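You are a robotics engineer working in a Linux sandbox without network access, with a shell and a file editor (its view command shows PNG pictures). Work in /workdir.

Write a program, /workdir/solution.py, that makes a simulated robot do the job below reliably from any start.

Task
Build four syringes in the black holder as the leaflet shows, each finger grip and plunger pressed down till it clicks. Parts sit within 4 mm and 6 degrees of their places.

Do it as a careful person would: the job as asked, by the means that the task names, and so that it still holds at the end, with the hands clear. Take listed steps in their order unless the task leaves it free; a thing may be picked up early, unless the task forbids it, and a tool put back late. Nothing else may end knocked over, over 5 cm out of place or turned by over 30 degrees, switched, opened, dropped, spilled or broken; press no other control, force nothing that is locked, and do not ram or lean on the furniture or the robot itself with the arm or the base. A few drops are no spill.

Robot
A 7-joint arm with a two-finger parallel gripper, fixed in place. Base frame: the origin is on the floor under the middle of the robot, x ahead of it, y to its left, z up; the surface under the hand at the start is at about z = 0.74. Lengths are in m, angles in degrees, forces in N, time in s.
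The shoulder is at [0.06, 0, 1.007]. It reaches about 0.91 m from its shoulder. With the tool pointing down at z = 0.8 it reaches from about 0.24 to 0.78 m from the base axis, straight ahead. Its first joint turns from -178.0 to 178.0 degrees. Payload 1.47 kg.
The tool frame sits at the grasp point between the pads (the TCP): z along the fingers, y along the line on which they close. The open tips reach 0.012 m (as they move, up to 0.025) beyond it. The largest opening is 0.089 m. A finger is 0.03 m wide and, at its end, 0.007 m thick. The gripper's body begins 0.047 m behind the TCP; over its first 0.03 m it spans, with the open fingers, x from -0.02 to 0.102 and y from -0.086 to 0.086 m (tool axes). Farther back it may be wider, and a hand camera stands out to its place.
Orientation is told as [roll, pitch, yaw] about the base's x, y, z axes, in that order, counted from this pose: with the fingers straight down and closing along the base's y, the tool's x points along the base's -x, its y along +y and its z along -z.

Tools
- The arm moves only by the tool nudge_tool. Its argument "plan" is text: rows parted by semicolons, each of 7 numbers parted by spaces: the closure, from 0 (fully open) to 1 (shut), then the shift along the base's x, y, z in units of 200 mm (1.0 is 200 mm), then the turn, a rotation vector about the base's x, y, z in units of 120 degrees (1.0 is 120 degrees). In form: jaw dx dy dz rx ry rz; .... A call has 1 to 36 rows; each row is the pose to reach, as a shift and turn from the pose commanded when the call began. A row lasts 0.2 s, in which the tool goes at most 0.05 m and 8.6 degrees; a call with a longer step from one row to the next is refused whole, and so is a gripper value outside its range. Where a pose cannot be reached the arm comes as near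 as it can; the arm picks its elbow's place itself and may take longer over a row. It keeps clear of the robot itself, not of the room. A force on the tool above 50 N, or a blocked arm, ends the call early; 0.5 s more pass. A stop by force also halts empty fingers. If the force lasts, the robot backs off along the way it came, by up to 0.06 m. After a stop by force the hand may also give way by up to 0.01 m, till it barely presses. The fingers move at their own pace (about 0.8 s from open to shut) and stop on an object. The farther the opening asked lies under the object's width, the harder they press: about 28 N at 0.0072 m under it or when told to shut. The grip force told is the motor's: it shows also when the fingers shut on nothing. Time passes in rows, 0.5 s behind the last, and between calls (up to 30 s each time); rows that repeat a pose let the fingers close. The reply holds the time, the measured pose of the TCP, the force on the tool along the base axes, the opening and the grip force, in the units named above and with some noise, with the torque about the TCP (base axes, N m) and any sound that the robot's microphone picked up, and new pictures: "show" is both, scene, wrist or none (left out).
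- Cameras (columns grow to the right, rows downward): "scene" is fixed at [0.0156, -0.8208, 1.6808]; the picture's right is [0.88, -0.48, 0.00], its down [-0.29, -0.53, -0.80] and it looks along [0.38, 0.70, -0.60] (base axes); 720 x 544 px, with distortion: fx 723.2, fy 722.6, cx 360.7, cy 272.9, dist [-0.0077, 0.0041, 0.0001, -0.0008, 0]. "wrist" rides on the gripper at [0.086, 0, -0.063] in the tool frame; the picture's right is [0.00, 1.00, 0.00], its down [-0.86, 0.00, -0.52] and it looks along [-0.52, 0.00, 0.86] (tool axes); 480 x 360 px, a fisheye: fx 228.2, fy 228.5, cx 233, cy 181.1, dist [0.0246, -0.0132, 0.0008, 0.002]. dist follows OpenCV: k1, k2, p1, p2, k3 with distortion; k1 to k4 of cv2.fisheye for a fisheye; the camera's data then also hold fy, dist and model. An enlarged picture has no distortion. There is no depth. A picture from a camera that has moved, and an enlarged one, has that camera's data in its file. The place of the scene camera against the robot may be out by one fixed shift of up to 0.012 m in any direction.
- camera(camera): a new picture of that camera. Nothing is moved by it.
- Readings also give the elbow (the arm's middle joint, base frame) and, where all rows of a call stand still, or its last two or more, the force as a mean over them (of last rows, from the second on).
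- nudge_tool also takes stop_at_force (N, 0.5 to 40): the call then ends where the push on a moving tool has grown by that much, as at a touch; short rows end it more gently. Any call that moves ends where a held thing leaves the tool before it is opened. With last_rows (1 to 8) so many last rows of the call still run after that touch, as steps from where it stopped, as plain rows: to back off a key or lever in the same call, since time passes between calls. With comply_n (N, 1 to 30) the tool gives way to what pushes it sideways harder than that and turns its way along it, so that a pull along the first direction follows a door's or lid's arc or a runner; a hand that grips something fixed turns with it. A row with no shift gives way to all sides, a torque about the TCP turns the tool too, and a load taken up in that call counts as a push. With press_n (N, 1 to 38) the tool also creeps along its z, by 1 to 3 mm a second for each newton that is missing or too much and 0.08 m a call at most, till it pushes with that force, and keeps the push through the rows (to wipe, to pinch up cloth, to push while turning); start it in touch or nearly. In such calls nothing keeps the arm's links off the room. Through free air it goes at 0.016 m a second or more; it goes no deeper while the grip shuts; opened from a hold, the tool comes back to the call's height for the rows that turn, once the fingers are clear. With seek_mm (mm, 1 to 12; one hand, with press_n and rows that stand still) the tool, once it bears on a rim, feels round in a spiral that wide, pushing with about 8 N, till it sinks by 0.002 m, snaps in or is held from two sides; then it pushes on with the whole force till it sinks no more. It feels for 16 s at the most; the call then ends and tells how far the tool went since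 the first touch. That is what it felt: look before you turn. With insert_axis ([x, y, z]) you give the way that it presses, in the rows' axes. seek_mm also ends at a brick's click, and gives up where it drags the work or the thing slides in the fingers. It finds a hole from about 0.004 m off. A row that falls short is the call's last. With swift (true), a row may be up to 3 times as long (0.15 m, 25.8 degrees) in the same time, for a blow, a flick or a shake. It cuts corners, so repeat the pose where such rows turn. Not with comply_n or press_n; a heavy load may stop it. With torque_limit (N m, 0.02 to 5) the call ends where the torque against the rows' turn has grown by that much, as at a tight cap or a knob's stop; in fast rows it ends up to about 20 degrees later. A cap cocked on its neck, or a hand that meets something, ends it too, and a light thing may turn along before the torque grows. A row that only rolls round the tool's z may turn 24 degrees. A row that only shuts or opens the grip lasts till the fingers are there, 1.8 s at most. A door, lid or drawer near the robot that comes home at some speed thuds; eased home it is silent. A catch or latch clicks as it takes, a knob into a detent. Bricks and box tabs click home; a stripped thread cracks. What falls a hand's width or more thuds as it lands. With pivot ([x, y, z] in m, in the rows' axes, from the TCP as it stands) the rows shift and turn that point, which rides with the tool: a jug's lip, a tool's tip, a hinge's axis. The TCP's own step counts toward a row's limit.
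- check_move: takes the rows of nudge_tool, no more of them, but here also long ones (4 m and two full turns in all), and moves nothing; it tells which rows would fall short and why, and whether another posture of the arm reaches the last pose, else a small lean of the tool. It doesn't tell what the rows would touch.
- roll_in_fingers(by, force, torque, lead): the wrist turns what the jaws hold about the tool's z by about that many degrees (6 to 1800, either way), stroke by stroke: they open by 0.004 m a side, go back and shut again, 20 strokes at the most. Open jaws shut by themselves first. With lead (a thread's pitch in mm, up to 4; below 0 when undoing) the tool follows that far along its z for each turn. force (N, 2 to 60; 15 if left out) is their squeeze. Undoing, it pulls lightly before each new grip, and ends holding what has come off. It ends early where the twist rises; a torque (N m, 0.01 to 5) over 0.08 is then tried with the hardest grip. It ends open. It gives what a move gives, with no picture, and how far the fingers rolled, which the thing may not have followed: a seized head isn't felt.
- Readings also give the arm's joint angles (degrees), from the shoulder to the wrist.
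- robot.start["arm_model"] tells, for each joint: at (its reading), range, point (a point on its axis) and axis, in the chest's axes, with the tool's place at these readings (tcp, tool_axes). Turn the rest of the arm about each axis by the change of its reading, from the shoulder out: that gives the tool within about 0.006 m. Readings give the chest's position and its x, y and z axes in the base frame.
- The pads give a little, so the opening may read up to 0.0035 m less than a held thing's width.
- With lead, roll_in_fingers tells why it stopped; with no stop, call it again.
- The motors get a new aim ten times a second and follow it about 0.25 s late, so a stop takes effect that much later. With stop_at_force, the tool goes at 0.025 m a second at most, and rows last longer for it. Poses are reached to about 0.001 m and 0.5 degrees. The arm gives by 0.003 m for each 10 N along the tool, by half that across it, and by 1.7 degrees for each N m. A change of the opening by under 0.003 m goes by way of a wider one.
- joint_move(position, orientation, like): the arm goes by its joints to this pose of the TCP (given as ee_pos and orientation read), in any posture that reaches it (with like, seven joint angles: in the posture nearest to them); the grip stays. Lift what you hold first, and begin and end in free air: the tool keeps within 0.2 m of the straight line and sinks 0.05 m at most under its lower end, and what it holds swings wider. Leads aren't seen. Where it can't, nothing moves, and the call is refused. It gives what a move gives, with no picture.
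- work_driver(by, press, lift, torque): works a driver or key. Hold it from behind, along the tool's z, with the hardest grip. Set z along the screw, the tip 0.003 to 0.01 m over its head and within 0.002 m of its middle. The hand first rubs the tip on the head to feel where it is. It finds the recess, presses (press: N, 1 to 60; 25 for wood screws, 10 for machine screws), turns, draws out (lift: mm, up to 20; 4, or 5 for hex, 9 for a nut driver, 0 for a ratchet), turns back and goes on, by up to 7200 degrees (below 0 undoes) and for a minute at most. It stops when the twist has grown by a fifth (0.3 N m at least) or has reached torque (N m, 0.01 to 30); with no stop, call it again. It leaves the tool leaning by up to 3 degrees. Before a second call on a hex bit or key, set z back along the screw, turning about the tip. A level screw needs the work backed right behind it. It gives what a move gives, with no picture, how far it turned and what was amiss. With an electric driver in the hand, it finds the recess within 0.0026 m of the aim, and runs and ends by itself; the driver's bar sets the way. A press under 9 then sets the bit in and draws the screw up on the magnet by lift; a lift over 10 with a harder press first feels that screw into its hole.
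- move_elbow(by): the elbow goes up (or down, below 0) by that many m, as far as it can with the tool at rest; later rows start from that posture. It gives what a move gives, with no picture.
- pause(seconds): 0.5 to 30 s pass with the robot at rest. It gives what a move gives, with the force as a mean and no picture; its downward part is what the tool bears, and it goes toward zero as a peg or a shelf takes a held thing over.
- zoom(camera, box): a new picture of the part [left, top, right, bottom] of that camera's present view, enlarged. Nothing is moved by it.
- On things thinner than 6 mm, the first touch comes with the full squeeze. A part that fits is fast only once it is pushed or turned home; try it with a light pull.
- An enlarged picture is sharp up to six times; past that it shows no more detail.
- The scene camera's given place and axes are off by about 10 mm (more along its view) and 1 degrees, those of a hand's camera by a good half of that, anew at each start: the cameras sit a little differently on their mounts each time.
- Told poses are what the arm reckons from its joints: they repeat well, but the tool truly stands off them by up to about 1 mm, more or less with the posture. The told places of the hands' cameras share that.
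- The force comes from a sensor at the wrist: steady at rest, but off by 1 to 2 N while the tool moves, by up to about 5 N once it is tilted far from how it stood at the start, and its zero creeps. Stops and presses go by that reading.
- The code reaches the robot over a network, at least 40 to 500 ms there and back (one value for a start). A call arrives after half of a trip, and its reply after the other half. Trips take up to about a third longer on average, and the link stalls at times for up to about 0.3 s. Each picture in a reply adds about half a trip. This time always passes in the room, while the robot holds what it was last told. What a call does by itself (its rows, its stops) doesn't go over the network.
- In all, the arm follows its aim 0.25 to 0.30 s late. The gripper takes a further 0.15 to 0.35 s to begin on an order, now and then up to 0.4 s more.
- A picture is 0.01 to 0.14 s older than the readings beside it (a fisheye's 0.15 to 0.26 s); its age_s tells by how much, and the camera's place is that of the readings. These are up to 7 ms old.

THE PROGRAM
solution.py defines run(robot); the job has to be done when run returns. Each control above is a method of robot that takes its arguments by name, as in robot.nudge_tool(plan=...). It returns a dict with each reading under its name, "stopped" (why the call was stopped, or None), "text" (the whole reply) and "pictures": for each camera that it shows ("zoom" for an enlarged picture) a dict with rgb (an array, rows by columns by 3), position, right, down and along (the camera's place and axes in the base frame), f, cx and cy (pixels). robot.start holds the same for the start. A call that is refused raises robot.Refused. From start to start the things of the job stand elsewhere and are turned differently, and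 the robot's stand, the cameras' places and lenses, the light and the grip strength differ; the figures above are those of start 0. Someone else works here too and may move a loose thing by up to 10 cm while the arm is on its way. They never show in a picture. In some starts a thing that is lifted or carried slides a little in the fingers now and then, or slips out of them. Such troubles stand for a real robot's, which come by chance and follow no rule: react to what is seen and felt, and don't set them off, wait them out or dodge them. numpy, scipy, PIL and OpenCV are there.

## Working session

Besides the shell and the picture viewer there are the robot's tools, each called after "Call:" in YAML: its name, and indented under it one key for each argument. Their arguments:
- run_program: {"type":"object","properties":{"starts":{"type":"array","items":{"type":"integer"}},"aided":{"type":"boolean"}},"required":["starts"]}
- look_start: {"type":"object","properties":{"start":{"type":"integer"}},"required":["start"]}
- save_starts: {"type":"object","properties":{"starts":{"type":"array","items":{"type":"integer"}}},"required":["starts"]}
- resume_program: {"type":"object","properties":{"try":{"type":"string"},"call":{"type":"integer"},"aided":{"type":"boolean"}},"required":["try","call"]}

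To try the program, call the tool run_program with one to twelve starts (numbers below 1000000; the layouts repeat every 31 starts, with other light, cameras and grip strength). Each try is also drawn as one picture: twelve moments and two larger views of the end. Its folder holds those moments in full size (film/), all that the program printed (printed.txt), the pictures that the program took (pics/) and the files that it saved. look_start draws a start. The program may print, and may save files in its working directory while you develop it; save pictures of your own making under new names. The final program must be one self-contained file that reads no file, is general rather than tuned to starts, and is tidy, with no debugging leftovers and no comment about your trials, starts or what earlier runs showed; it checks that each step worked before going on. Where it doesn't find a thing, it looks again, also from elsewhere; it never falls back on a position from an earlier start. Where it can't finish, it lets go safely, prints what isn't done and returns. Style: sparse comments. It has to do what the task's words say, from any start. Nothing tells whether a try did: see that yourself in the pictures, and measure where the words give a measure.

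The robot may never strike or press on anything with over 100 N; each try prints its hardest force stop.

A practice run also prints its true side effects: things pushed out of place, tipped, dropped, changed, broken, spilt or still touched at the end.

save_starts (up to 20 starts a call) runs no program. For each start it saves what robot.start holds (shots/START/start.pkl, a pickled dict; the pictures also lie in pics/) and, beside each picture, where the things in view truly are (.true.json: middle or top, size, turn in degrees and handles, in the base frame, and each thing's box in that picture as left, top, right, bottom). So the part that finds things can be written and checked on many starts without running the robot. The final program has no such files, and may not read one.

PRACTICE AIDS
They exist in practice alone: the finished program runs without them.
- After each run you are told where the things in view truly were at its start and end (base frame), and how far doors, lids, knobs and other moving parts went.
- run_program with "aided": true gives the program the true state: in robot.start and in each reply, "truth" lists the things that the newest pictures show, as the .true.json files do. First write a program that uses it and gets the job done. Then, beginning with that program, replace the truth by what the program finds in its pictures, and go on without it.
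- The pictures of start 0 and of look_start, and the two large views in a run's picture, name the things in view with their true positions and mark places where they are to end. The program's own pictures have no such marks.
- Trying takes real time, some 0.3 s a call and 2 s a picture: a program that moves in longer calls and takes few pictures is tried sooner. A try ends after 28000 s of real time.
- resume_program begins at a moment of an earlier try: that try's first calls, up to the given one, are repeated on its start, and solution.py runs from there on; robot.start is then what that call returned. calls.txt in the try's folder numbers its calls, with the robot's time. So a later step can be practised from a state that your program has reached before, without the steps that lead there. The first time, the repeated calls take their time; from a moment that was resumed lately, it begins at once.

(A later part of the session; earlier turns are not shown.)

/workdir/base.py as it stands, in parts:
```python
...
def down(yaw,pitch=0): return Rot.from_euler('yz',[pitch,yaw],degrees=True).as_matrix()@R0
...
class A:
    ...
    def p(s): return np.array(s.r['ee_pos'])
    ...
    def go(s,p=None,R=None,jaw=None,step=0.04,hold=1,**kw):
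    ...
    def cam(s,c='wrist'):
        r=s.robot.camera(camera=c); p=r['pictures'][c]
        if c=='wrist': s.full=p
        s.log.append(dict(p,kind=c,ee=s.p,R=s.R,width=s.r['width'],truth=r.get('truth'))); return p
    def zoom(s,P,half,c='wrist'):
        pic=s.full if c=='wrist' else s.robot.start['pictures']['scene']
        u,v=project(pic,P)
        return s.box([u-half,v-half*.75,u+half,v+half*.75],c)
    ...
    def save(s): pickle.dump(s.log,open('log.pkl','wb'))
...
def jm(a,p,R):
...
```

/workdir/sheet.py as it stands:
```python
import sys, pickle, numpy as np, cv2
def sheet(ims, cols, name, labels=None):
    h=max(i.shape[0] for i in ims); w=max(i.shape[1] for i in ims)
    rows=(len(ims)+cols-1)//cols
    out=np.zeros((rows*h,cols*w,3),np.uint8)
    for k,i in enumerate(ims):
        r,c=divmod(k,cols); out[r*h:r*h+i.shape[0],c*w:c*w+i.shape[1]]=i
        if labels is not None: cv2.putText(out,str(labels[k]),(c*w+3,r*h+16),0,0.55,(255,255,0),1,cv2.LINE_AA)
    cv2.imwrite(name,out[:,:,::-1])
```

View /workdir/v/a.png

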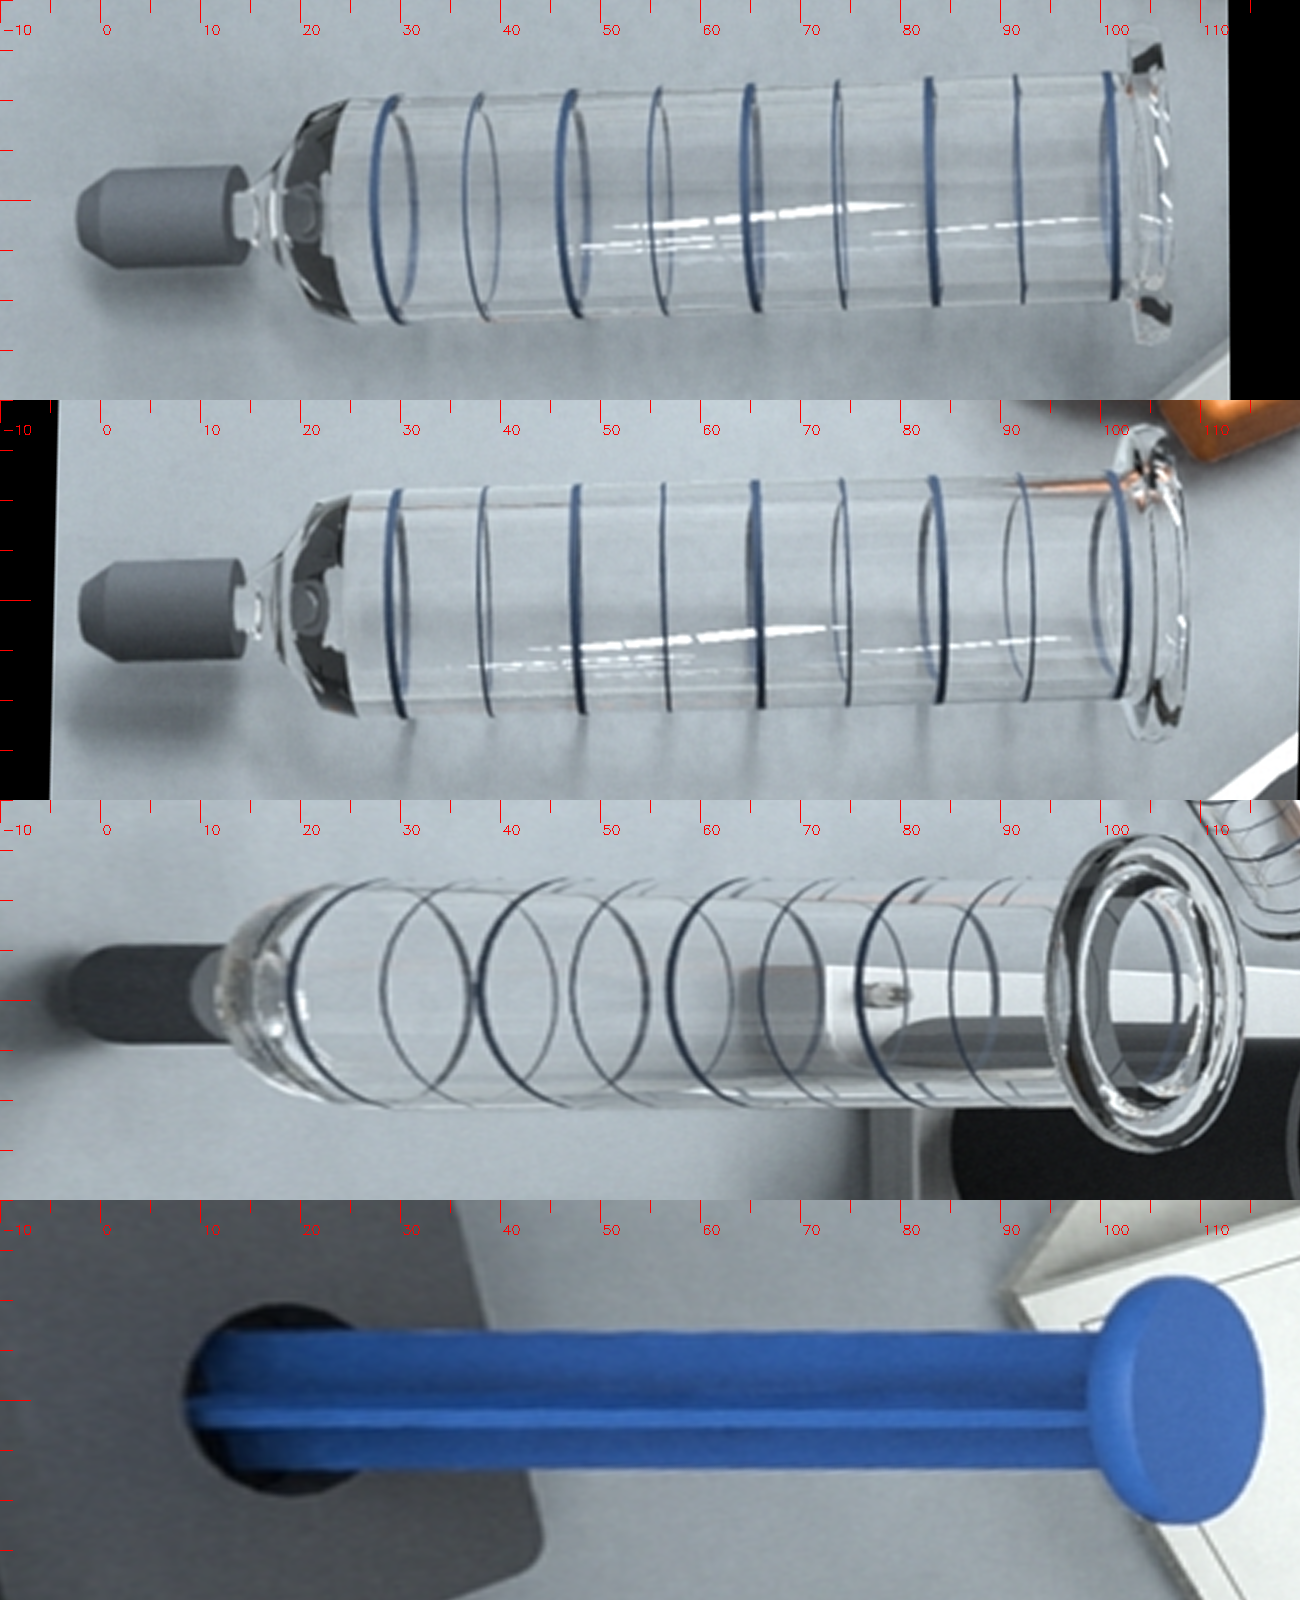

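```bash
cd /workdir; python3 -c "
from sheet import *
r=lambda p:cv2.imread(p)[:,:,::-1]
A=pickle.load(open('runs/003_start0/log.pkl','rb'));B=pickle.load(open('runs/004_start0/log.pkl','rb'))
ims=[r('runs/003_start0/pics/000_wrist.png'),r('runs/004_start0/pics/000_wrist.png'),A[8]['rgb'],B[38]['rgb'],A[9]['rgb'],B[39]['rgb'],A[14]['rgb'],B[49]['rgb']]
sheet(ims,4,'v/a.png',['3','4']*4)
print([int(np.median(l['rgb'])) for l in A]);print([int(np.median(l['rgb'])) for l in B])
"
```

```text
[147, 176, 206, 191, 136, 126, 128, 109, 118, 124, 114, 131, 104, 115, 105, 128, 110]
[139, 161, 148, 167, 124, 181, 133, 190, 155, 183, 156, 179, 146, 189, 138, 175, 130, 160, 126, 184, 122, 183, 138, 181, 133, 169, 139, 158, 138, 163, 143, 166, 147, 145, 132, 172, 132, 171, 119, 187, 128, 160, 120, 142, 121, 181, 138, 155, 118, 165, 154, 126, 164, 154, 128, 144, 155, 130, 146, 147, 100, 147, 99, 147, 98]
```

View /workdir/v/a.png

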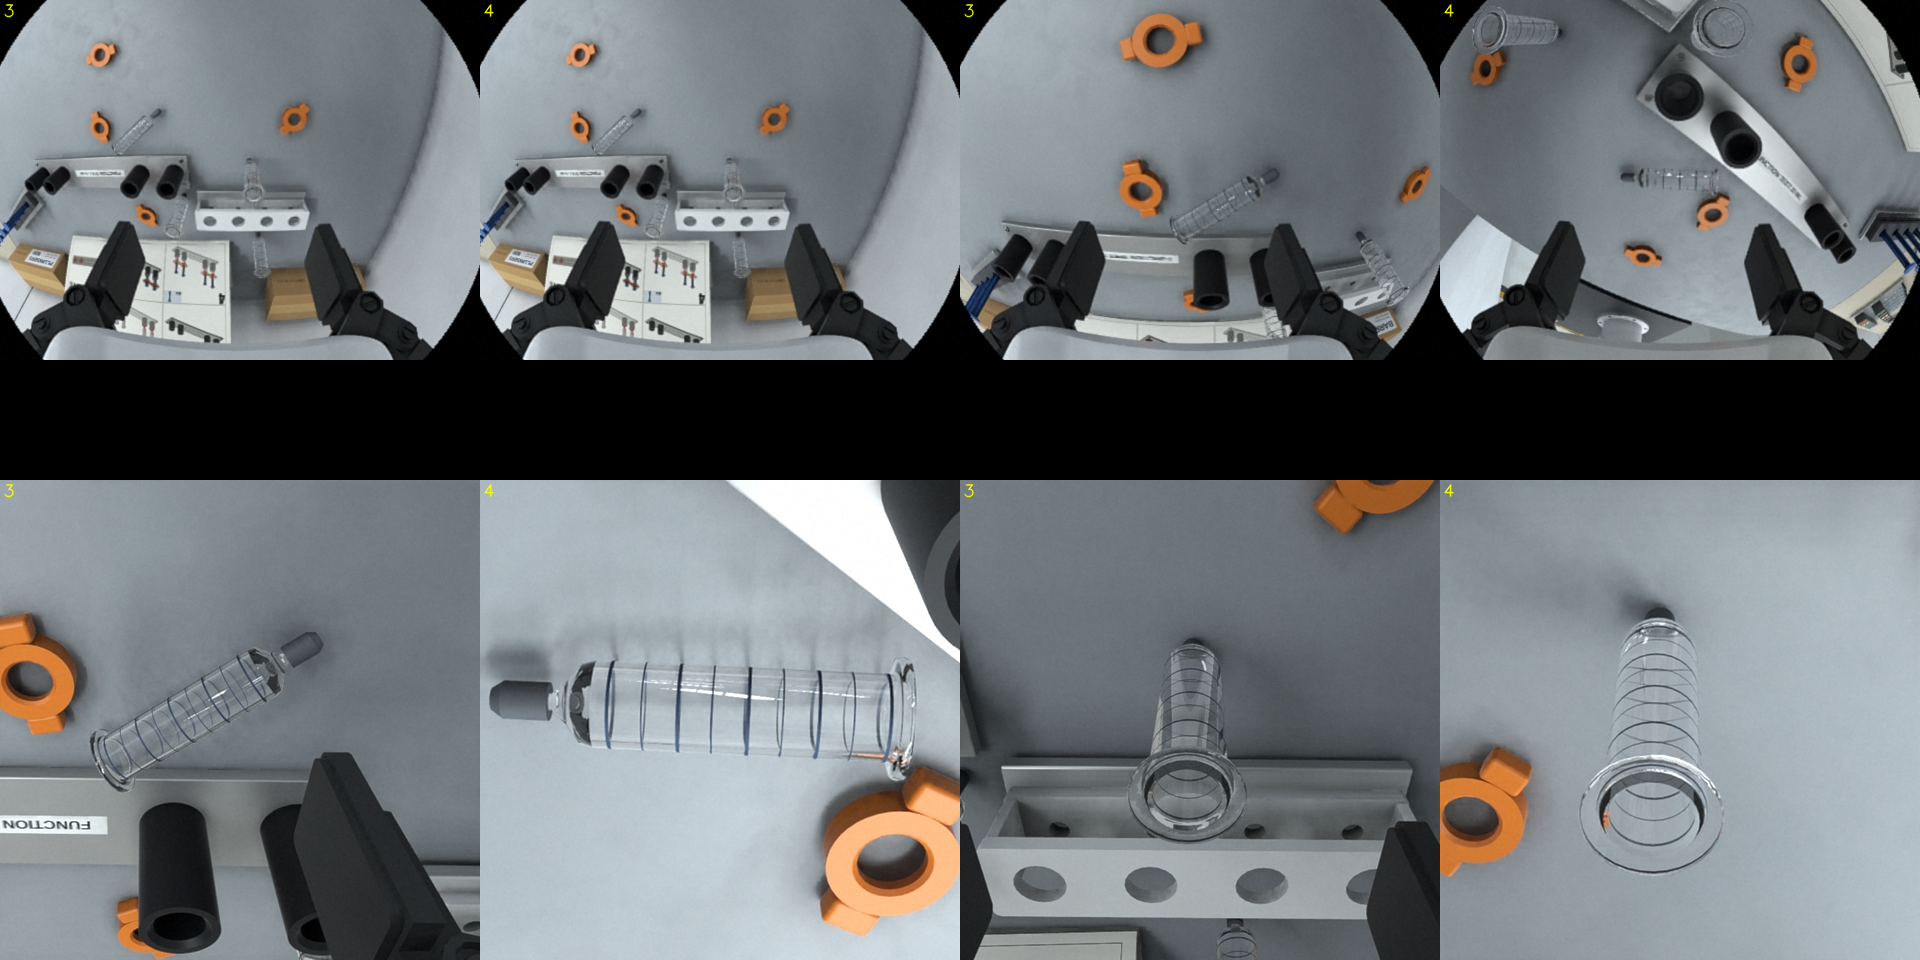

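```bash
cd /workdir; cat >> base.py <<'EOF'
def J(w): return float(np.clip(1-w/0.089,0,1))
def rel(a,d,n=1,jaw=None,hold=0,tag='rel',**kw):
    if jaw is not None: a.jaw=jaw
    d=np.array(d,float)
    rows=[[a.jaw,*(d*min(i,n)/n/0.2),0,0,0] for i in range(1,n+1+hold)]
    a.r=a.robot.nudge_tool(plan=';'.join(' '.join('%.5f'%v for v in r) for r in rows),**kw); r=a.r
    print(tag,np.round(d*1000,1),r['clock'],r['ee_pos'],r['orientation'],'F',r['wrist_force'],'w',r['width'],r['grasp_force'],r['stopped'] or '',{k:v for k,v in r.items() if k not in ('clock','ee_pos','orientation','wrist_force','torque','width','grasp_force','joint angles','stopped','text','pictures','elbow','chest position','chest axes','truth',"joints allow a turn about the tool's z of")})
def snap(a,T,half=70,scene=True):
    a.cam(); a.zoom(T,half)
    if scene: a.zoom(T,60,'scene')
    for t in a.log[-2-scene].get('truth') or []:
        if np.linalg.norm(np.array(t['centre'])-T)<.08: print('   truth',t)
EOF
sed -i "s/        print('zoom',len(s.log).*/        pass/" base.py
cat base.py > solution.py; cat >> solution.py <<'EOF'
def run(robot):
    a=A(robot); S=np.array([.53866,-.10103,0]); Z=np.array([0,0,1.])
    a.go([0.43,0.32,1.05]); jm(a,[.516,.352,1.0],down(90))
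    for d in ([0,0,0],[.0002,0,0],[.0002,0,0],[.001,0,0],[0,.001,0],[-.0014,-.001,0]): rel(a,d,hold=1)
    a.go([.516,.352,.90],down(90),jaw=J(.05)); a.go([.516,.352,.860],down(90),step=.015)
    snap(a,[.516,.352,.81])
    rel(a,[0,0,0],jaw=1,hold=3); snap(a,[.516,.352,.81])
    a.go([.516,.352,.97]); snap(a,[.516,.352,.92])
    a.go(S+.97*Z,down(90)); a.go(S+.93*Z,down(90)); snap(a,S+.86*Z,80)
    rel(a,[0,0,-.08],n=16,stop_at_force=4); print(a.r['text']); snap(a,S+.83*Z)
    rel(a,[0,0,0],jaw=J(.05),hold=3); a.go(S+.93*Z); snap(a,S+.83*Z); a.go(S+1.0*Z)
    G=np.array([.3211,.1104,0]); jm(a,G+1.0*Z,down(-78.8)); a.go(G+.80*Z,down(-78.8),jaw=J(.056)); a.go(G+.766*Z,down(-78.8),step=.01)
    rel(a,[0,0,0],jaw=1,hold=3); a.go(G+.95*Z); snap(a,G+.93*Z,60)
    a.go(S+.95*Z,down(-90)); a.go(S+.895*Z,down(-90)); snap(a,S+.865*Z,60)
    rel(a,[0,0,-.03],n=15,stop_at_force=3); snap(a,S+.86*Z,60)
    for i in range(14):
        rel(a,[0,0,-.001],hold=2)
        if abs(a.r['wrist_force'][2])>32: break
    snap(a,S+.86*Z,60)
    rel(a,[0,0,0],jaw=J(.056),hold=3); a.go(S+.93*Z); snap(a,S+.85*Z,50); a.go(S+1.0*Z)
    P=np.array([.6137,-.198,0]); jm(a,P+1.0*Z,down(32)); a.go(P+.90*Z,down(32),jaw=J(.045)); a.go(P+.874*Z,down(32),step=.01); snap(a,P+.83*Z)
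    rel(a,[0,0,0],jaw=1,hold=3); a.go(P+1.0*Z); snap(a,P+.94*Z)
    a.go(S+1.0*Z,down(90)); snap(a,S+.9*Z)
    rel(a,[0,0,-.1],n=25,stop_at_force=3); snap(a,S+.87*Z)
    for i in range(40):
        rel(a,[0,0,-.003],hold=2)
        if abs(a.r['wrist_force'][2])>25 or a.p[2]<.89: break
    snap(a,S+.86*Z,60)
    rel(a,[0,0,0],jaw=J(.045),hold=3); a.go(a.p+.05*Z); snap(a,S+.86*Z)
    a.save()
EOF
```

```text
(no output)
```

Call:
run_program:
  starts: [0]
  aided: true

```text
start 0: the program ran to its end; ended at 110 s after 112 calls; force stops 0; side effects: none; picture: runs/005_start0/film.png
truly, at the start (base frame, m): glass barrel middle [0.515, 0.351, 0.793], turned 159.0 degrees; glass barrel middle [0.588, 0.23, 0.793], turned -63.0 degrees; glass barrel middle [0.689, 0.377, 0.793], turned 24.0 degrees; glass barrel middle [0.454, 0.164, 0.752], turned 38.0 degrees; finger grip middle [0.446, 0.086, 0.745], turned 12.0 degrees; plunger middle [0.613, -0.199, 0.807], turned -58.0 degrees; finger grip middle [0.438, 0.42, 0.745], turned 143.0 degrees; plunger middle [0.64, -0.242, 0.807], turned -38.0 degrees; finger grip middle [0.32, 0.109, 0.745], turned -79.0 degrees; plunger middle [0.666, -0.284, 0.807], turned -18.0 degrees; finger grip middle [0.642, 0.142, 0.745], turned 28.0 degrees; plunger middle [0.692, -0.327, 0.807], turned 2.0 degrees; barrel stand middle [0.608, 0.358, 0.767], turned 0.0 degrees
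truly, at the end (base frame, m): glass barrel middle [0.539, -0.102, 0.802], turned 157.0 degrees; glass barrel middle [0.588, 0.23, 0.793], turned -63.0 degrees; glass barrel middle [0.689, 0.377, 0.793], turned 24.0 degrees; glass barrel middle [0.454, 0.164, 0.752], turned 38.0 degrees; finger grip middle [0.446, 0.086, 0.745], turned 12.0 degrees; plunger middle [0.54, -0.102, 0.83], turned 0.0 degrees; finger grip middle [0.438, 0.42, 0.745], turned 143.0 degrees; plunger middle [0.64, -0.242, 0.807], turned -38.0 degrees; finger grip middle [0.541, -0.102, 0.855], turned -91.0 degrees; plunger middle [0.666, -0.284, 0.807], turned -18.0 degrees; finger grip middle [0.642, 0.142, 0.745], turned 28.0 degrees; plunger middle [0.692, -0.327, 0.807], turned 2.0 degrees; plunger stand middle [0.653, -0.263, 0.755], turned 32.0 degrees; leaflet middle [0.815, 0.11, 0.873], turned -87.0 degrees; plunger case middle [0.888, -0.307, 0.782], turned -89.0 degrees
90.1] F [-0.2, -0.5, 1.8] w 0.0248 27.6  {'mean force': [-0.34, -0.38, 1.64], 'heard': 'snap'}
rel [ 0.  0. -3.] 97.2 [0.5386, -0.1012, 0.897] [0.3, 0.1, 90.1] F [-1.3, 0.0, 7.3] w 0.0248 28.2  {'mean force': [-1.33, -0.09, 7.16]}
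rel [ 0.  0. -3.] 98.4 [0.5394, -0.1013, 0.8969] [0.0, 0.2, 90.1] F [-1.7, 0.3, 11.4] w 0.0248 28.0  {'mean force': [-1.71, 0.26, 11.31]}
rel [ 0.  0. -3.] 99.7 [0.5402, -0.1013, 0.8967] [-0.1, 0.2, 90.1] F [-3.2, 0.2, 14.3] w 0.0248 27.7  {'mean force': [-3.56, 0.24, 14.56]}
rel [ 0.  0. -3.] 100.9 [0.5412, -0.1016, 0.8964] [-0.7, 0.2, 90.1] F [-3.1, 0.6, 18.4] w 0.0248 27.6  {'mean force': [-3.53, 0.65, 18.47]}
rel [ 0.  0. -3.] 102.1 [0.5427, -0.1019, 0.8959] [-1.0, 0.2, 90.1] F [-2.2, 0.3, 21.6] w 0.0248 27.7  {'mean force': [-3.11, 0.56, 21.97]}
rel [ 0.  0. -3.] 103.3 [0.5432, -0.1016, 0.8942] [-1.2, 0.3, 90.1] F [-1.3, -0.2, 22.1] w 0.0248 28.1  {'mean force': [-1.55, -0.27, 22.18]}
rel [ 0.  0. -3.] 104.5 [0.5434, -0.1019, 0.8908] [-1.2, 0.2, 90.1] F [-1.3, 0.4, 22.1] w 0.0248 28.2  {'mean force': [-1.19, 0.3, 22.09]}
rel [ 0.  0. -3.] 105.7 [0.5438, -0.1021, 0.8879] [-1.2, 0.2, 90.1] F [-1.3, 0.3, 22.4] w 0.0244 27.9  {'mean force': [-1.41, 0.27, 22.49]}
   truth {'name': 'glass barrel', 'centre': [0.539, -0.102, 0.801], 'size': [0.032, 0.032, 0.107], 'yaw': 157.0, 'tilt': 3, 'foot_top_z': [0.747, 0.856]}
   truth {'name': 'plunger', 'centre': [0.54, -0.102, 0.83], 'size': [0.025, 0.025, 0.11], 'yaw': 0.0, 'tilt': 3, 'foot_top_z': [0.774, 0.886]}
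   truth {'name': 'finger grip', 'centre': [0.541, -0.103, 0.855], 'size': [0.058, 0.039, 0.01], 'yaw': -91.0, 'tilt': 3, 'foot_top_z': [0.849, 0.861]}
rel [0. 0. 0.] 108.6 [0.5433, -0.1018, 0.8882] [-1.3, 0.3, 90.1] F [-0.1, -0.2, -0.3] w 0.0452 0.1  {'mean force': [-0.16, -0.09, 0.0]}
go [ 0.5433 -0.1018  0.9382] t 109.8 [0.5381, -0.1009, 0.9227] [0.2, 0.0, 90.1] F [-0.2, -0.3, -0.2] T [0.05, -0.04, -0.01] w 0.0452 0.0 q [-15.6, 6.3, 3.9, 116.9, -0.6, 57.0, 78.4] stop: None {"joints allow a turn about the tool's z of": [90.0, -250.0]}
   truth {'name': 'glass barrel', 'centre': [0.539, -0.102, 0.802], 'size': [0.032, 0.032, 0.107], 'yaw': 157.0, 'tilt': 2, 'foot_top_z': [0.747, 0.856]}
   truth {'name': 'plunger', 'centre': [0.54, -0.102, 0.83], 'size': [0.025, 0.025, 0.11], 'yaw': 0.0, 'tilt': 2, 'foot_top_z': [0.775, 0.886]}
   truth {'name': 'finger grip', 'centre': [0.541, -0.102, 0.855], 'size': [0.058, 0.039, 0.01], 'yaw': -91.0, 'tilt': 2, 'foot_top_z': [0.849, 0.861]}
```

```bash
cd /workdir; sed -e "s/, 'size': \[[^]]*\]//" -e 's/ T \[.*w / w /' -e 's/ q \[.*//' -e "s/'mean force'/mf/" runs/005_start0/printed.txt | cut -c1-200 | head -105; python3 -c "
from sheet import *
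L=pickle.load(open('runs/005_start0/log.pkl','rb'))
Z=[i for i,l in enumerate(L) if l['kind']=='wristzoom']
sheet([cv2.resize(L[i]['rgb'],None,fx=.7,fy=.7,interpolation=cv2.INTER_AREA) for i in Z],6,'v/a.png',Z)
Z=[i for i,l in enumerate(L) if l['kind']=='scenezoom'][3:]
sheet([cv2.resize(L[i]['rgb'][:,190:530],None,fx=.75,fy=.75,interpolation=cv2.INTER_AREA) for i in Z],7,'v/b.png',Z)
"
```

```text
go [0.43 0.32 1.05] t 1.0 [0.4296, 0.3196, 1.0499] [0.0, -0.1, 0.1] F [0.0, -0.2, -0.1] w a turn about the tool's z of": [310.0, -30.0]}
ik [ 37.7  19.9   0.   85.8   0.   74.3 127.7]
jm t 7.0 [0.5161, 0.3524, 1.0] [0.1, -0.1, 90.2] F [-0.2, -0.2, -0.1] w 0.0888 0.0
rel [0. 0. 0.] 8.0 [0.5161, 0.3523, 1.0] [0.1, -0.1, 90.2] F [-0.2, -0.1, -0.2] w 0.0888 0.1  {mf: [-0.12, -0.14, -0.29]}
rel [0.2 0.  0. ] 9.0 [0.5161, 0.3523, 1.0] [0.1, -0.1, 90.2] F [-0.2, -0.2, -0.2] w 0.0888 0.0  {}
rel [0.2 0.  0. ] 10.0 [0.5161, 0.3523, 1.0] [0.1, -0.1, 90.2] F [-0.3, 0.0, -0.1] w 0.0888 0.0  {}
rel [1. 0. 0.] 11.0 [0.5169, 0.3518, 0.9997] [0.1, -0.1, 90.2] F [-0.1, 0.0, -0.3] w 0.0888 0.1  {}
rel [0. 1. 0.] 12.1 [0.5174, 0.3525, 0.9999] [0.1, -0.1, 90.2] F [-0.1, -0.1, -0.3] w 0.0888 0.1  {}
rel [-1.4 -1.   0. ] 13.1 [0.516, 0.3519, 0.9997] [0.2, -0.1, 90.2] F [-0.1, 0.2, -0.3] w 0.0888 0.0  {}
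go [0.516 0.352 0.9  ] t 14.5 [0.5158, 0.352, 0.9001] [-0.4, 0.1, 89.7] F [0.2, -0.3, -0.2] w a turn about the tool's z of": [50.0, -330.0]}
go [0.516 0.352 0.86 ] t 15.9 [0.5165, 0.3516, 0.8601] [0.2, -0.1, 90.2] F [-0.2, 0.0, -0.3] w a turn about the tool's z of": [50.0, -330.0]}
   truth {'name': 'glass barrel', 'centre': [0.515, 0.351, 0.793], 'yaw': 159.0, 'tilt': 0, 'foot_top_z': [0.74, 0.847]}
rel [0. 0. 0.] 18.2 [0.5165, 0.3517, 0.8604] [0.2, -0.1, 90.2] F [-0.4, 0.1, 0.0] w 0.0296 28.6  {mf: [-0.3, 0.03, -0.11]}
   truth {'name': 'glass barrel', 'centre': [0.516, 0.351, 0.794], 'yaw': 158.0, 'tilt': 1, 'foot_top_z': [0.74, 0.847]}
go [0.516 0.352 0.97 ] t 19.9 [0.5156, 0.3524, 0.97] [0.1, -0.1, 90.2] F [0.0, -0.2, -0.3] w a turn about the tool's z of": [50.0, -330.0]}
   truth {'name': 'glass barrel', 'centre': [0.515, 0.352, 0.903], 'yaw': 158.0, 'tilt': 1, 'foot_top_z': [0.849, 0.957]}
go [ 0.5387 -0.101   0.97  ] t 23.4 [0.5388, -0.1014, 0.9698] [0.1, 0.0, 89.8] F [-0.1, 0.0, -0.2] w a turn about the tool's z of": [100.0, -250.0]}
go [ 0.5387 -0.101   0.93  ] t 24.4 [0.5384, -0.1008, 0.9298] [-0.1, 0.1, 90.3] F [-0.1, 0.2, -0.1] w a turn about the tool's z of": [100.0, -250.0]}
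   truth {'name': 'glass barrel', 'centre': [0.537, -0.101, 0.863], 'yaw': 159.0, 'tilt': 0, 'foot_top_z': [0.809, 0.917]}
rel [  0.   0. -80.] 28.1 [0.5393, -0.1011, 0.8682] [-0.1, 0.2, 90.3] F [0.0, -0.2, 0.4] w 0.0296 28.1 stopped in row 14: the force on the tool changed by as much as was asked; the commanded pose now 
clock: 28.1
ee_pos: [0.5393, -0.1011, 0.8682]
orientation: [-0.1, 0.2, 90.3]
wrist_force: [0.0, -0.2, 0.4]
torque: [0.02, -0.02, 0.01]
width: 0.0296
grasp_force: 28.1
joint angles: [8.7, 11.5, -21.3, 121.0, 5.4, 48.3, 73.9]
elbow: [0.1679, -0.003, 1.284]
joints allow a turn about the tool's z of: [100.0, -250.0]
chest position: [0.0002, 0.0, 1.007]
chest axes: [[1.0, 0.0, 0.0], [0.0, 1.0, 0.0], [0.0, 0.0, 1.0]]
stopped in row 14: the force on the tool changed by as much as was asked; the commanded pose now lies on the row's line, as far along as the tool got
   truth {'name': 'glass barrel', 'centre': [0.538, -0.102, 0.802], 'yaw': 158.0, 'tilt': 1, 'foot_top_z': [0.748, 0.855]}
rel [0. 0. 0.] 30.4 [0.5384, -0.1006, 0.8685] [-0.1, 0.2, 90.3] F [0.1, -0.1, -0.4] w 0.0497 0.1  {mf: [0.07, -0.2, -0.31]}
go [ 0.5387 -0.101   0.93  ] t 31.6 [0.5383, -0.1013, 0.9299] [-0.1, 0.2, 90.3] F [0.0, 0.3, -0.3] w a turn about the tool's z of": [100.0, -250.0]}
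   truth {'name': 'glass barrel', 'centre': [0.538, -0.102, 0.802], 'yaw': 158.0, 'tilt': 0, 'foot_top_z': [0.748, 0.855]}
go [ 0.5387 -0.101   1.    ] t 33.0 [0.539, -0.1007, 0.9998] [-0.1, 0.2, 90.3] F [-0.3, -0.5, -0.4] w a turn about the tool's z of": [90.0, -250.0]}
ik [ 22.9 -38.9   0.  145.1   0.   73.8 -78.3]
jm t 36.9 [0.3213, 0.1106, 1.0] [0.1, 0.2, -78.8] F [0.2, -0.4, -0.2] w 0.0497 0.1
go [0.3211 0.1104 0.8   ] t 38.9 [0.3203, 0.1098, 0.8002] [-0.1, -0.1, -78.7] F [-0.4, 0.1, -0.3] w a turn about the tool's z of": [290.0, -140.0]}
go [0.3211 0.1104 0.766 ] t 40.5 [0.3214, 0.1104, 0.7662] [-0.1, 0.0, -78.7] F [-0.3, 0.0, -0.3] w a turn about the tool's z of": [280.0, -100.0]}
rel [0. 0. 0.] 42.3 [0.3213, 0.1103, 0.7662] [-0.1, 0.0, -78.7] F [-0.3, -0.2, -0.2] w 0.0387 27.9  {mf: [-0.3, -0.09, -0.25]}
go [0.3211 0.1104 0.95  ] t 44.1 [0.3212, 0.111, 0.9493] [-0.1, -0.1, -78.8] F [-0.2, 0.0, -0.3] w a turn about the tool's z of": [260.0, -170.0]}
   truth {'name': 'finger grip', 'centre': [0.321, 0.11, 0.928], 'yaw': -79.0, 'tilt': 0, 'foot_top_z': [0.923, 0.933]}
go [ 0.5387 -0.101   0.95  ] t 46.8 [0.5394, -0.1014, 0.9498] [0.2, -0.3, -90.3] F [-0.2, -0.1, -0.5] w a turn about the tool's z of": [280.0, -70.0]}
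go [ 0.5387 -0.101   0.895 ] t 48.0 [0.5387, -0.101, 0.8955] [-0.1, 0.0, -89.8] F [0.1, -0.4, -0.2] w a turn about the tool's z of": [320.0, -70.0]}
   truth {'name': 'glass barrel', 'centre': [0.538, -0.102, 0.802], 'yaw': 158.0, 'tilt': 0, 'foot_top_z': [0.748, 0.855]}
   truth {'name': 'finger grip', 'centre': [0.537, -0.102, 0.874], 'yaw': -90.0, 'tilt': 0, 'foot_top_z': [0.869, 0.88]}
rel [  0.   0. -30.] 51.2 [0.5385, -0.1011, 0.8761] [-0.1, 0.0, -89.7] F [-0.2, -0.3, 0.3] w 0.0387 28.0 stopped in row 12: the force on the tool changed by as much as was asked; the commanded pose no
   truth {'name': 'glass barrel', 'centre': [0.538, -0.102, 0.801], 'yaw': 158.0, 'tilt': 0, 'foot_top_z': [0.748, 0.855]}
   truth {'name': 'finger grip', 'centre': [0.538, -0.102, 0.855], 'yaw': -90.0, 'tilt': 0, 'foot_top_z': [0.85, 0.86]}
rel [ 0.  0. -1.] 52.7 [0.5386, -0.1012, 0.8761] [-0.1, 0.0, -89.8] F [-0.3, -0.2, -0.1] w 0.0387 27.9  {mf: [-0.34, -0.22, -0.08]}
rel [ 0.  0. -1.] 54.0 [0.5387, -0.1012, 0.8761] [-0.1, 0.0, -89.8] F [-0.3, 0.0, 2.4] w 0.0387 27.7  {mf: [-0.37, -0.03, 2.14]}
rel [ 0.  0. -1.] 55.2 [0.5383, -0.101, 0.876] [0.0, 0.0, -89.8] F [0.0, -0.2, 3.5] w 0.0387 28.1  {mf: [-0.16, -0.21, 3.63]}
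rel [ 0.  0. -1.] 56.4 [0.5389, -0.1011, 0.876] [-0.1, 0.0, -89.8] F [-1.0, 0.0, 5.6] w 0.0387 27.4  {mf: [-0.97, 0.07, 5.53]}
rel [ 0.  0. -1.] 57.6 [0.5389, -0.101, 0.876] [0.0, 0.0, -89.8] F [-1.1, -0.1, 7.2] w 0.0387 28.0  {mf: [-1.15, -0.03, 7.19]}
rel [ 0.  0. -1.] 58.8 [0.5393, -0.101, 0.876] [0.0, 0.0, -89.8] F [-1.6, -0.1, 8.9] w 0.0387 27.0  {mf: [-1.51, -0.09, 9.0]}
rel [ 0.  0. -1.] 60.0 [0.5395, -0.1012, 0.8759] [0.0, 0.0, -89.8] F [-2.1, -0.4, 10.8] w 0.0387 27.6  {mf: [-2.12, -0.32, 10.82]}
rel [ 0.  0. -1.] 61.2 [0.5398, -0.1014, 0.8758] [0.0, 0.0, -89.8] F [-2.9, -0.2, 12.6] w 0.0387 27.1  {mf: [-2.96, -0.2, 12.65]}
rel [ 0.  0. -1.] 62.4 [0.5398, -0.1013, 0.8757] [0.2, 0.0, -89.8] F [-2.5, -0.3, 13.8] w 0.0387 27.7  {mf: [-2.54, -0.37, 13.89]}
rel [ 0.  0. -1.] 63.7 [0.5399, -0.1013, 0.8756] [0.2, 0.1, -89.9] F [-3.3, -0.4, 15.4] w 0.0387 28.2  {mf: [-3.32, -0.36, 15.44]}
rel [ 0.  0. -1.] 64.9 [0.5403, -0.1013, 0.8753] [0.2, 0.2, -89.9] F [-3.5, -0.5, 16.7] w 0.0387 27.9  {mf: [-3.79, -0.38, 16.83]}
rel [ 0.  0. -1.] 66.1 [0.5403, -0.1016, 0.8743] [0.2, 0.2, -89.8] F [-2.9, 0.3, 16.9] w 0.0393 28.0  {mf: [-3.2, 0.4, 17.01]}
rel [ 0.  0. -1.] 67.3 [0.5406, -0.1013, 0.8731] [0.2, 0.2, -89.9] F [-3.6, -0.3, 16.6] w 0.0393 27.7  {mf: [-3.56, -0.18, 16.73]}
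rel [ 0.  0. -1.] 68.6 [0.5406, -0.1013, 0.873] [0.3, 0.2, -89.8] F [-1.5, -0.2, 15.7] w 0.0393 28.1  {mf: [-3.17, -0.28, 16.28]}
   truth {'name': 'glass barrel', 'centre': [0.539, -0.102, 0.801], 'yaw': 158.0, 'tilt': 2, 'foot_top_z': [0.747, 0.855]}
   truth {'name': 'finger grip', 'centre': [0.54, -0.102, 0.855], 'yaw': -90.0, 'tilt': 2, 'foot_top_z': [0.849, 0.86]}
rel [0. 0. 0.] 71.0 [0.541, -0.1014, 0.873] [0.3, 0.2, -89.8] F [0.0, -0.2, -0.4] w 0.056 0.0  {mf: [-0.24, -0.19, 0.01]}
go [ 0.5387 -0.101   0.93  ] t 72.3 [0.5355, -0.1005, 0.9195] [-0.1, 0.4, -89.8] F [-0.1, -0.4, -0.4] w a turn about the tool's z of": [280.0, -70.0]}
   truth {'name': 'glass barrel', 'centre': [0.538, -0.102, 0.802], 'yaw': 158.0, 'tilt': 1, 'foot_top_z': [0.748, 0.855]}
   truth {'name': 'finger grip', 'centre': [0.539, -0.102, 0.855], 'yaw': -90.0, 'tilt': 1, 'foot_top_z': [0.85, 0.861]}
go [ 0.5387 -0.101   1.    ] t 73.9 [0.539, -0.1006, 1.0004] [-0.1, 0.4, -89.8] F [0.0, -0.2, -0.1] w a turn about the tool's z of": [280.0, -70.0]}
ik [-19.7  22.5  -0.   82.    0.   75.5 128.3]
jm t 79.2 [0.6137, -0.1983, 1.0] [0.0, -0.1, 32.1] F [0.0, 0.4, -0.4] w 0.056 0.1
go [ 0.6137 -0.198   0.9   ] t 80.7 [0.6136, -0.1982, 0.9002] [0.1, -0.1, 32.1] F [-0.2, -0.1, -0.2] w a turn about the tool's z of": [50.0, -330.0]}
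go [ 0.6137 -0.198   0.874 ] t 82.1 [0.6137, -0.1974, 0.8737] [-0.2, 0.3, 31.6] F [-0.1, -0.3, -0.4] w a turn about the tool's z of": [50.0, -330.0]}
   truth {'name': 'plunger', 'centre': [0.613, -0.199, 0.807], 'yaw': -58.0, 'tilt': 0, 'foot_top_z': [0.752, 0.862]}
   truth {'name': 'plunger', 'centre': [0.64, -0.242, 0.807], 'yaw': -38.0, 'tilt': 0, 'foot_top_z': [0.752, 0.862]}
rel [0. 0. 0.] 84.4 [0.6137, -0.1974, 0.8739] [-0.2, 0.3, 31.6] F [-0.1, -0.2, -0.1] w 0.0248 28.1  {mf: [-0.1, -0.22, -0.12]}
go [ 0.6137 -0.198   1.    ] t 86.0 [0.6142, -0.1983, 1.0006] [-0.2, 0.3, 31.6] F [-0.2, -0.1, -0.3] w a turn about the tool's z of": [50.0, -320.0]}
   truth {'name': 'plunger', 'centre': [0.613, -0.199, 0.934], 'yaw': -58.0, 'tilt': 1, 'foot_top_z': [0.878, 0.989]}
go [ 0.5387 -0.101   1.    ] t 88.7 [0.5384, -0.1003, 0.999] [0.2, 0.1, 90.1] F [-0.1, -0.1, -0.2] w a turn about the tool's z of": [90.0, -250.0]}
   truth {'name': 'plunger', 'centre': [0.538, -0.101, 0.932], 'yaw': 0.0, 'tilt': 1, 'foot_top_z': [0.877, 0.987]}
   truth {'name': 'finger grip', 'centre': [0.539, -0.102, 0.855], 'yaw': -90.0, 'tilt': 1, 'foot_top_z': [0.85, 0.861]}
rel [   0.    0. -100.] 94.5 [0.5383, -0.1014, 0.8994] [0.2, 0.1, 90.1] F [-0.5, -0.4, -0.1] w 0.0248 28.0  {}
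   truth {'name': 'glass barrel', 'centre': [0.538, -0.102, 0.802], 'yaw': 158.0, 'tilt': 2, 'foot_top_z': [0.747, 0.856]}
   truth {'name': 'plunger', 'centre': [0.538, -0.102, 0.832], 'yaw': 0.0, 'tilt': 0, 'foot_top_z': [0.777, 0.888]}
   truth {'name': 'finger grip', 'centre': [0.54, -0.1, 0.855], 'yaw': -90.0, 'tilt': 2, 'foot_top_z': [0.849, 0.861]}
rel [ 0.  0. -3.] 96.0 [0.5381, -0.1011, 0.8971] [0.2, 0.2, 90.1] F [-0.2, -0.5, 1.8] w 0.0248 27.6  {mf: [-0.34, -0.38, 1.64], 'heard': 'snap'}
rel [ 0.  0. -3.] 97.2 [0.5386, -0.1012, 0.897] [0.3, 0.1, 90.1] F [-1.3, 0.0, 7.3] w 0.0248 28.2  {mf: [-1.33, -0.09, 7.16]}
rel [ 0.  0. -3.] 98.4 [0.5394, -0.1013, 0.8969] [0.0, 0.2, 90.1] F [-1.7, 0.3, 11.4] w 0.0248 28.0  {mf: [-1.71, 0.26, 11.31]}
rel [ 0.  0. -3.] 99.7 [0.5402, -0.1013, 0.8967] [-0.1, 0.2, 90.1] F [-3.2, 0.2, 14.3] w 0.0248 27.7  {mf: [-3.56, 0.24, 14.56]}
rel [ 0.  0. -3.] 100.9 [0.5412, -0.1016, 0.8964] [-0.7, 0.2, 90.1] F [-3.1, 0.6, 18.4] w 0.0248 27.6  {mf: [-3.53, 0.65, 18.47]}
rel [ 0.  0. -3.] 102.1 [0.5427, -0.1019, 0.8959] [-1.0, 0.2, 90.1] F [-2.2, 0.3, 21.6] w 0.0248 27.7  {mf: [-3.11, 0.56, 21.97]}
rel [ 0.  0. -3.] 103.3 [0.5432, -0.1016, 0.8942] [-1.2, 0.3, 90.1] F [-1.3, -0.2, 22.1] w 0.0248 28.1  {mf: [-1.55, -0.27, 22.18]}
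rel [ 0.  0. -3.] 104.5 [0.5434, -0.1019, 0.8908] [-1.2, 0.2, 90.1] F [-1.3, 0.4, 22.1] w 0.0248 28.2  {mf: [-1.19, 0.3, 22.09]}
rel [ 0.  0. -3.] 105.7 [0.5438, -0.1021, 0.8879] [-1.2, 0.2, 90.1] F [-1.3, 0.3, 22.4] w 0.0244 27.9  {mf: [-1.41, 0.27, 22.49]}
   truth {'name': 'glass barrel', 'centre': [0.539, -0.102, 0.801], 'yaw': 157.0, 'tilt': 3, 'foot_top_z': [0.747, 0.856]}
   truth {'name': 'plunger', 'centre': [0.54, -0.102, 0.83], 'yaw': 0.0, 'tilt': 3, 'foot_top_z': [0.774, 0.886]}
   truth {'name': 'finger grip', 'centre': [0.541, -0.103, 0.855], 'yaw': -91.0, 'tilt': 3, 'foot_top_z': [0.849, 0.861]}
rel [0. 0. 0.] 108.6 [0.5433, -0.1018, 0.8882] [-1.3, 0.3, 90.1] F [-0.1, -0.2, -0.3] w 0.0452 0.1  {mf: [-0.16, -0.09, 0.0]}
go [ 0.5433 -0.1018  0.9382] t 109.8 [0.5381, -0.1009, 0.9227] [0.2, 0.0, 90.1] F [-0.2, -0.3, -0.2] w a turn about the tool's z of": [90.0, -250.0]}
   truth {'name': 'glass barrel', 'centre': [0.539, -0.102, 0.802], 'yaw': 157.0, 'tilt': 2, 'foot_top_z': [0.747, 0.856]}
   truth {'name': 'plunger', 'centre': [0.54, -0.102, 0.83], 'yaw': 0.0, 'tilt': 2, 'foot_top_z': [0.775, 0.886]}
```

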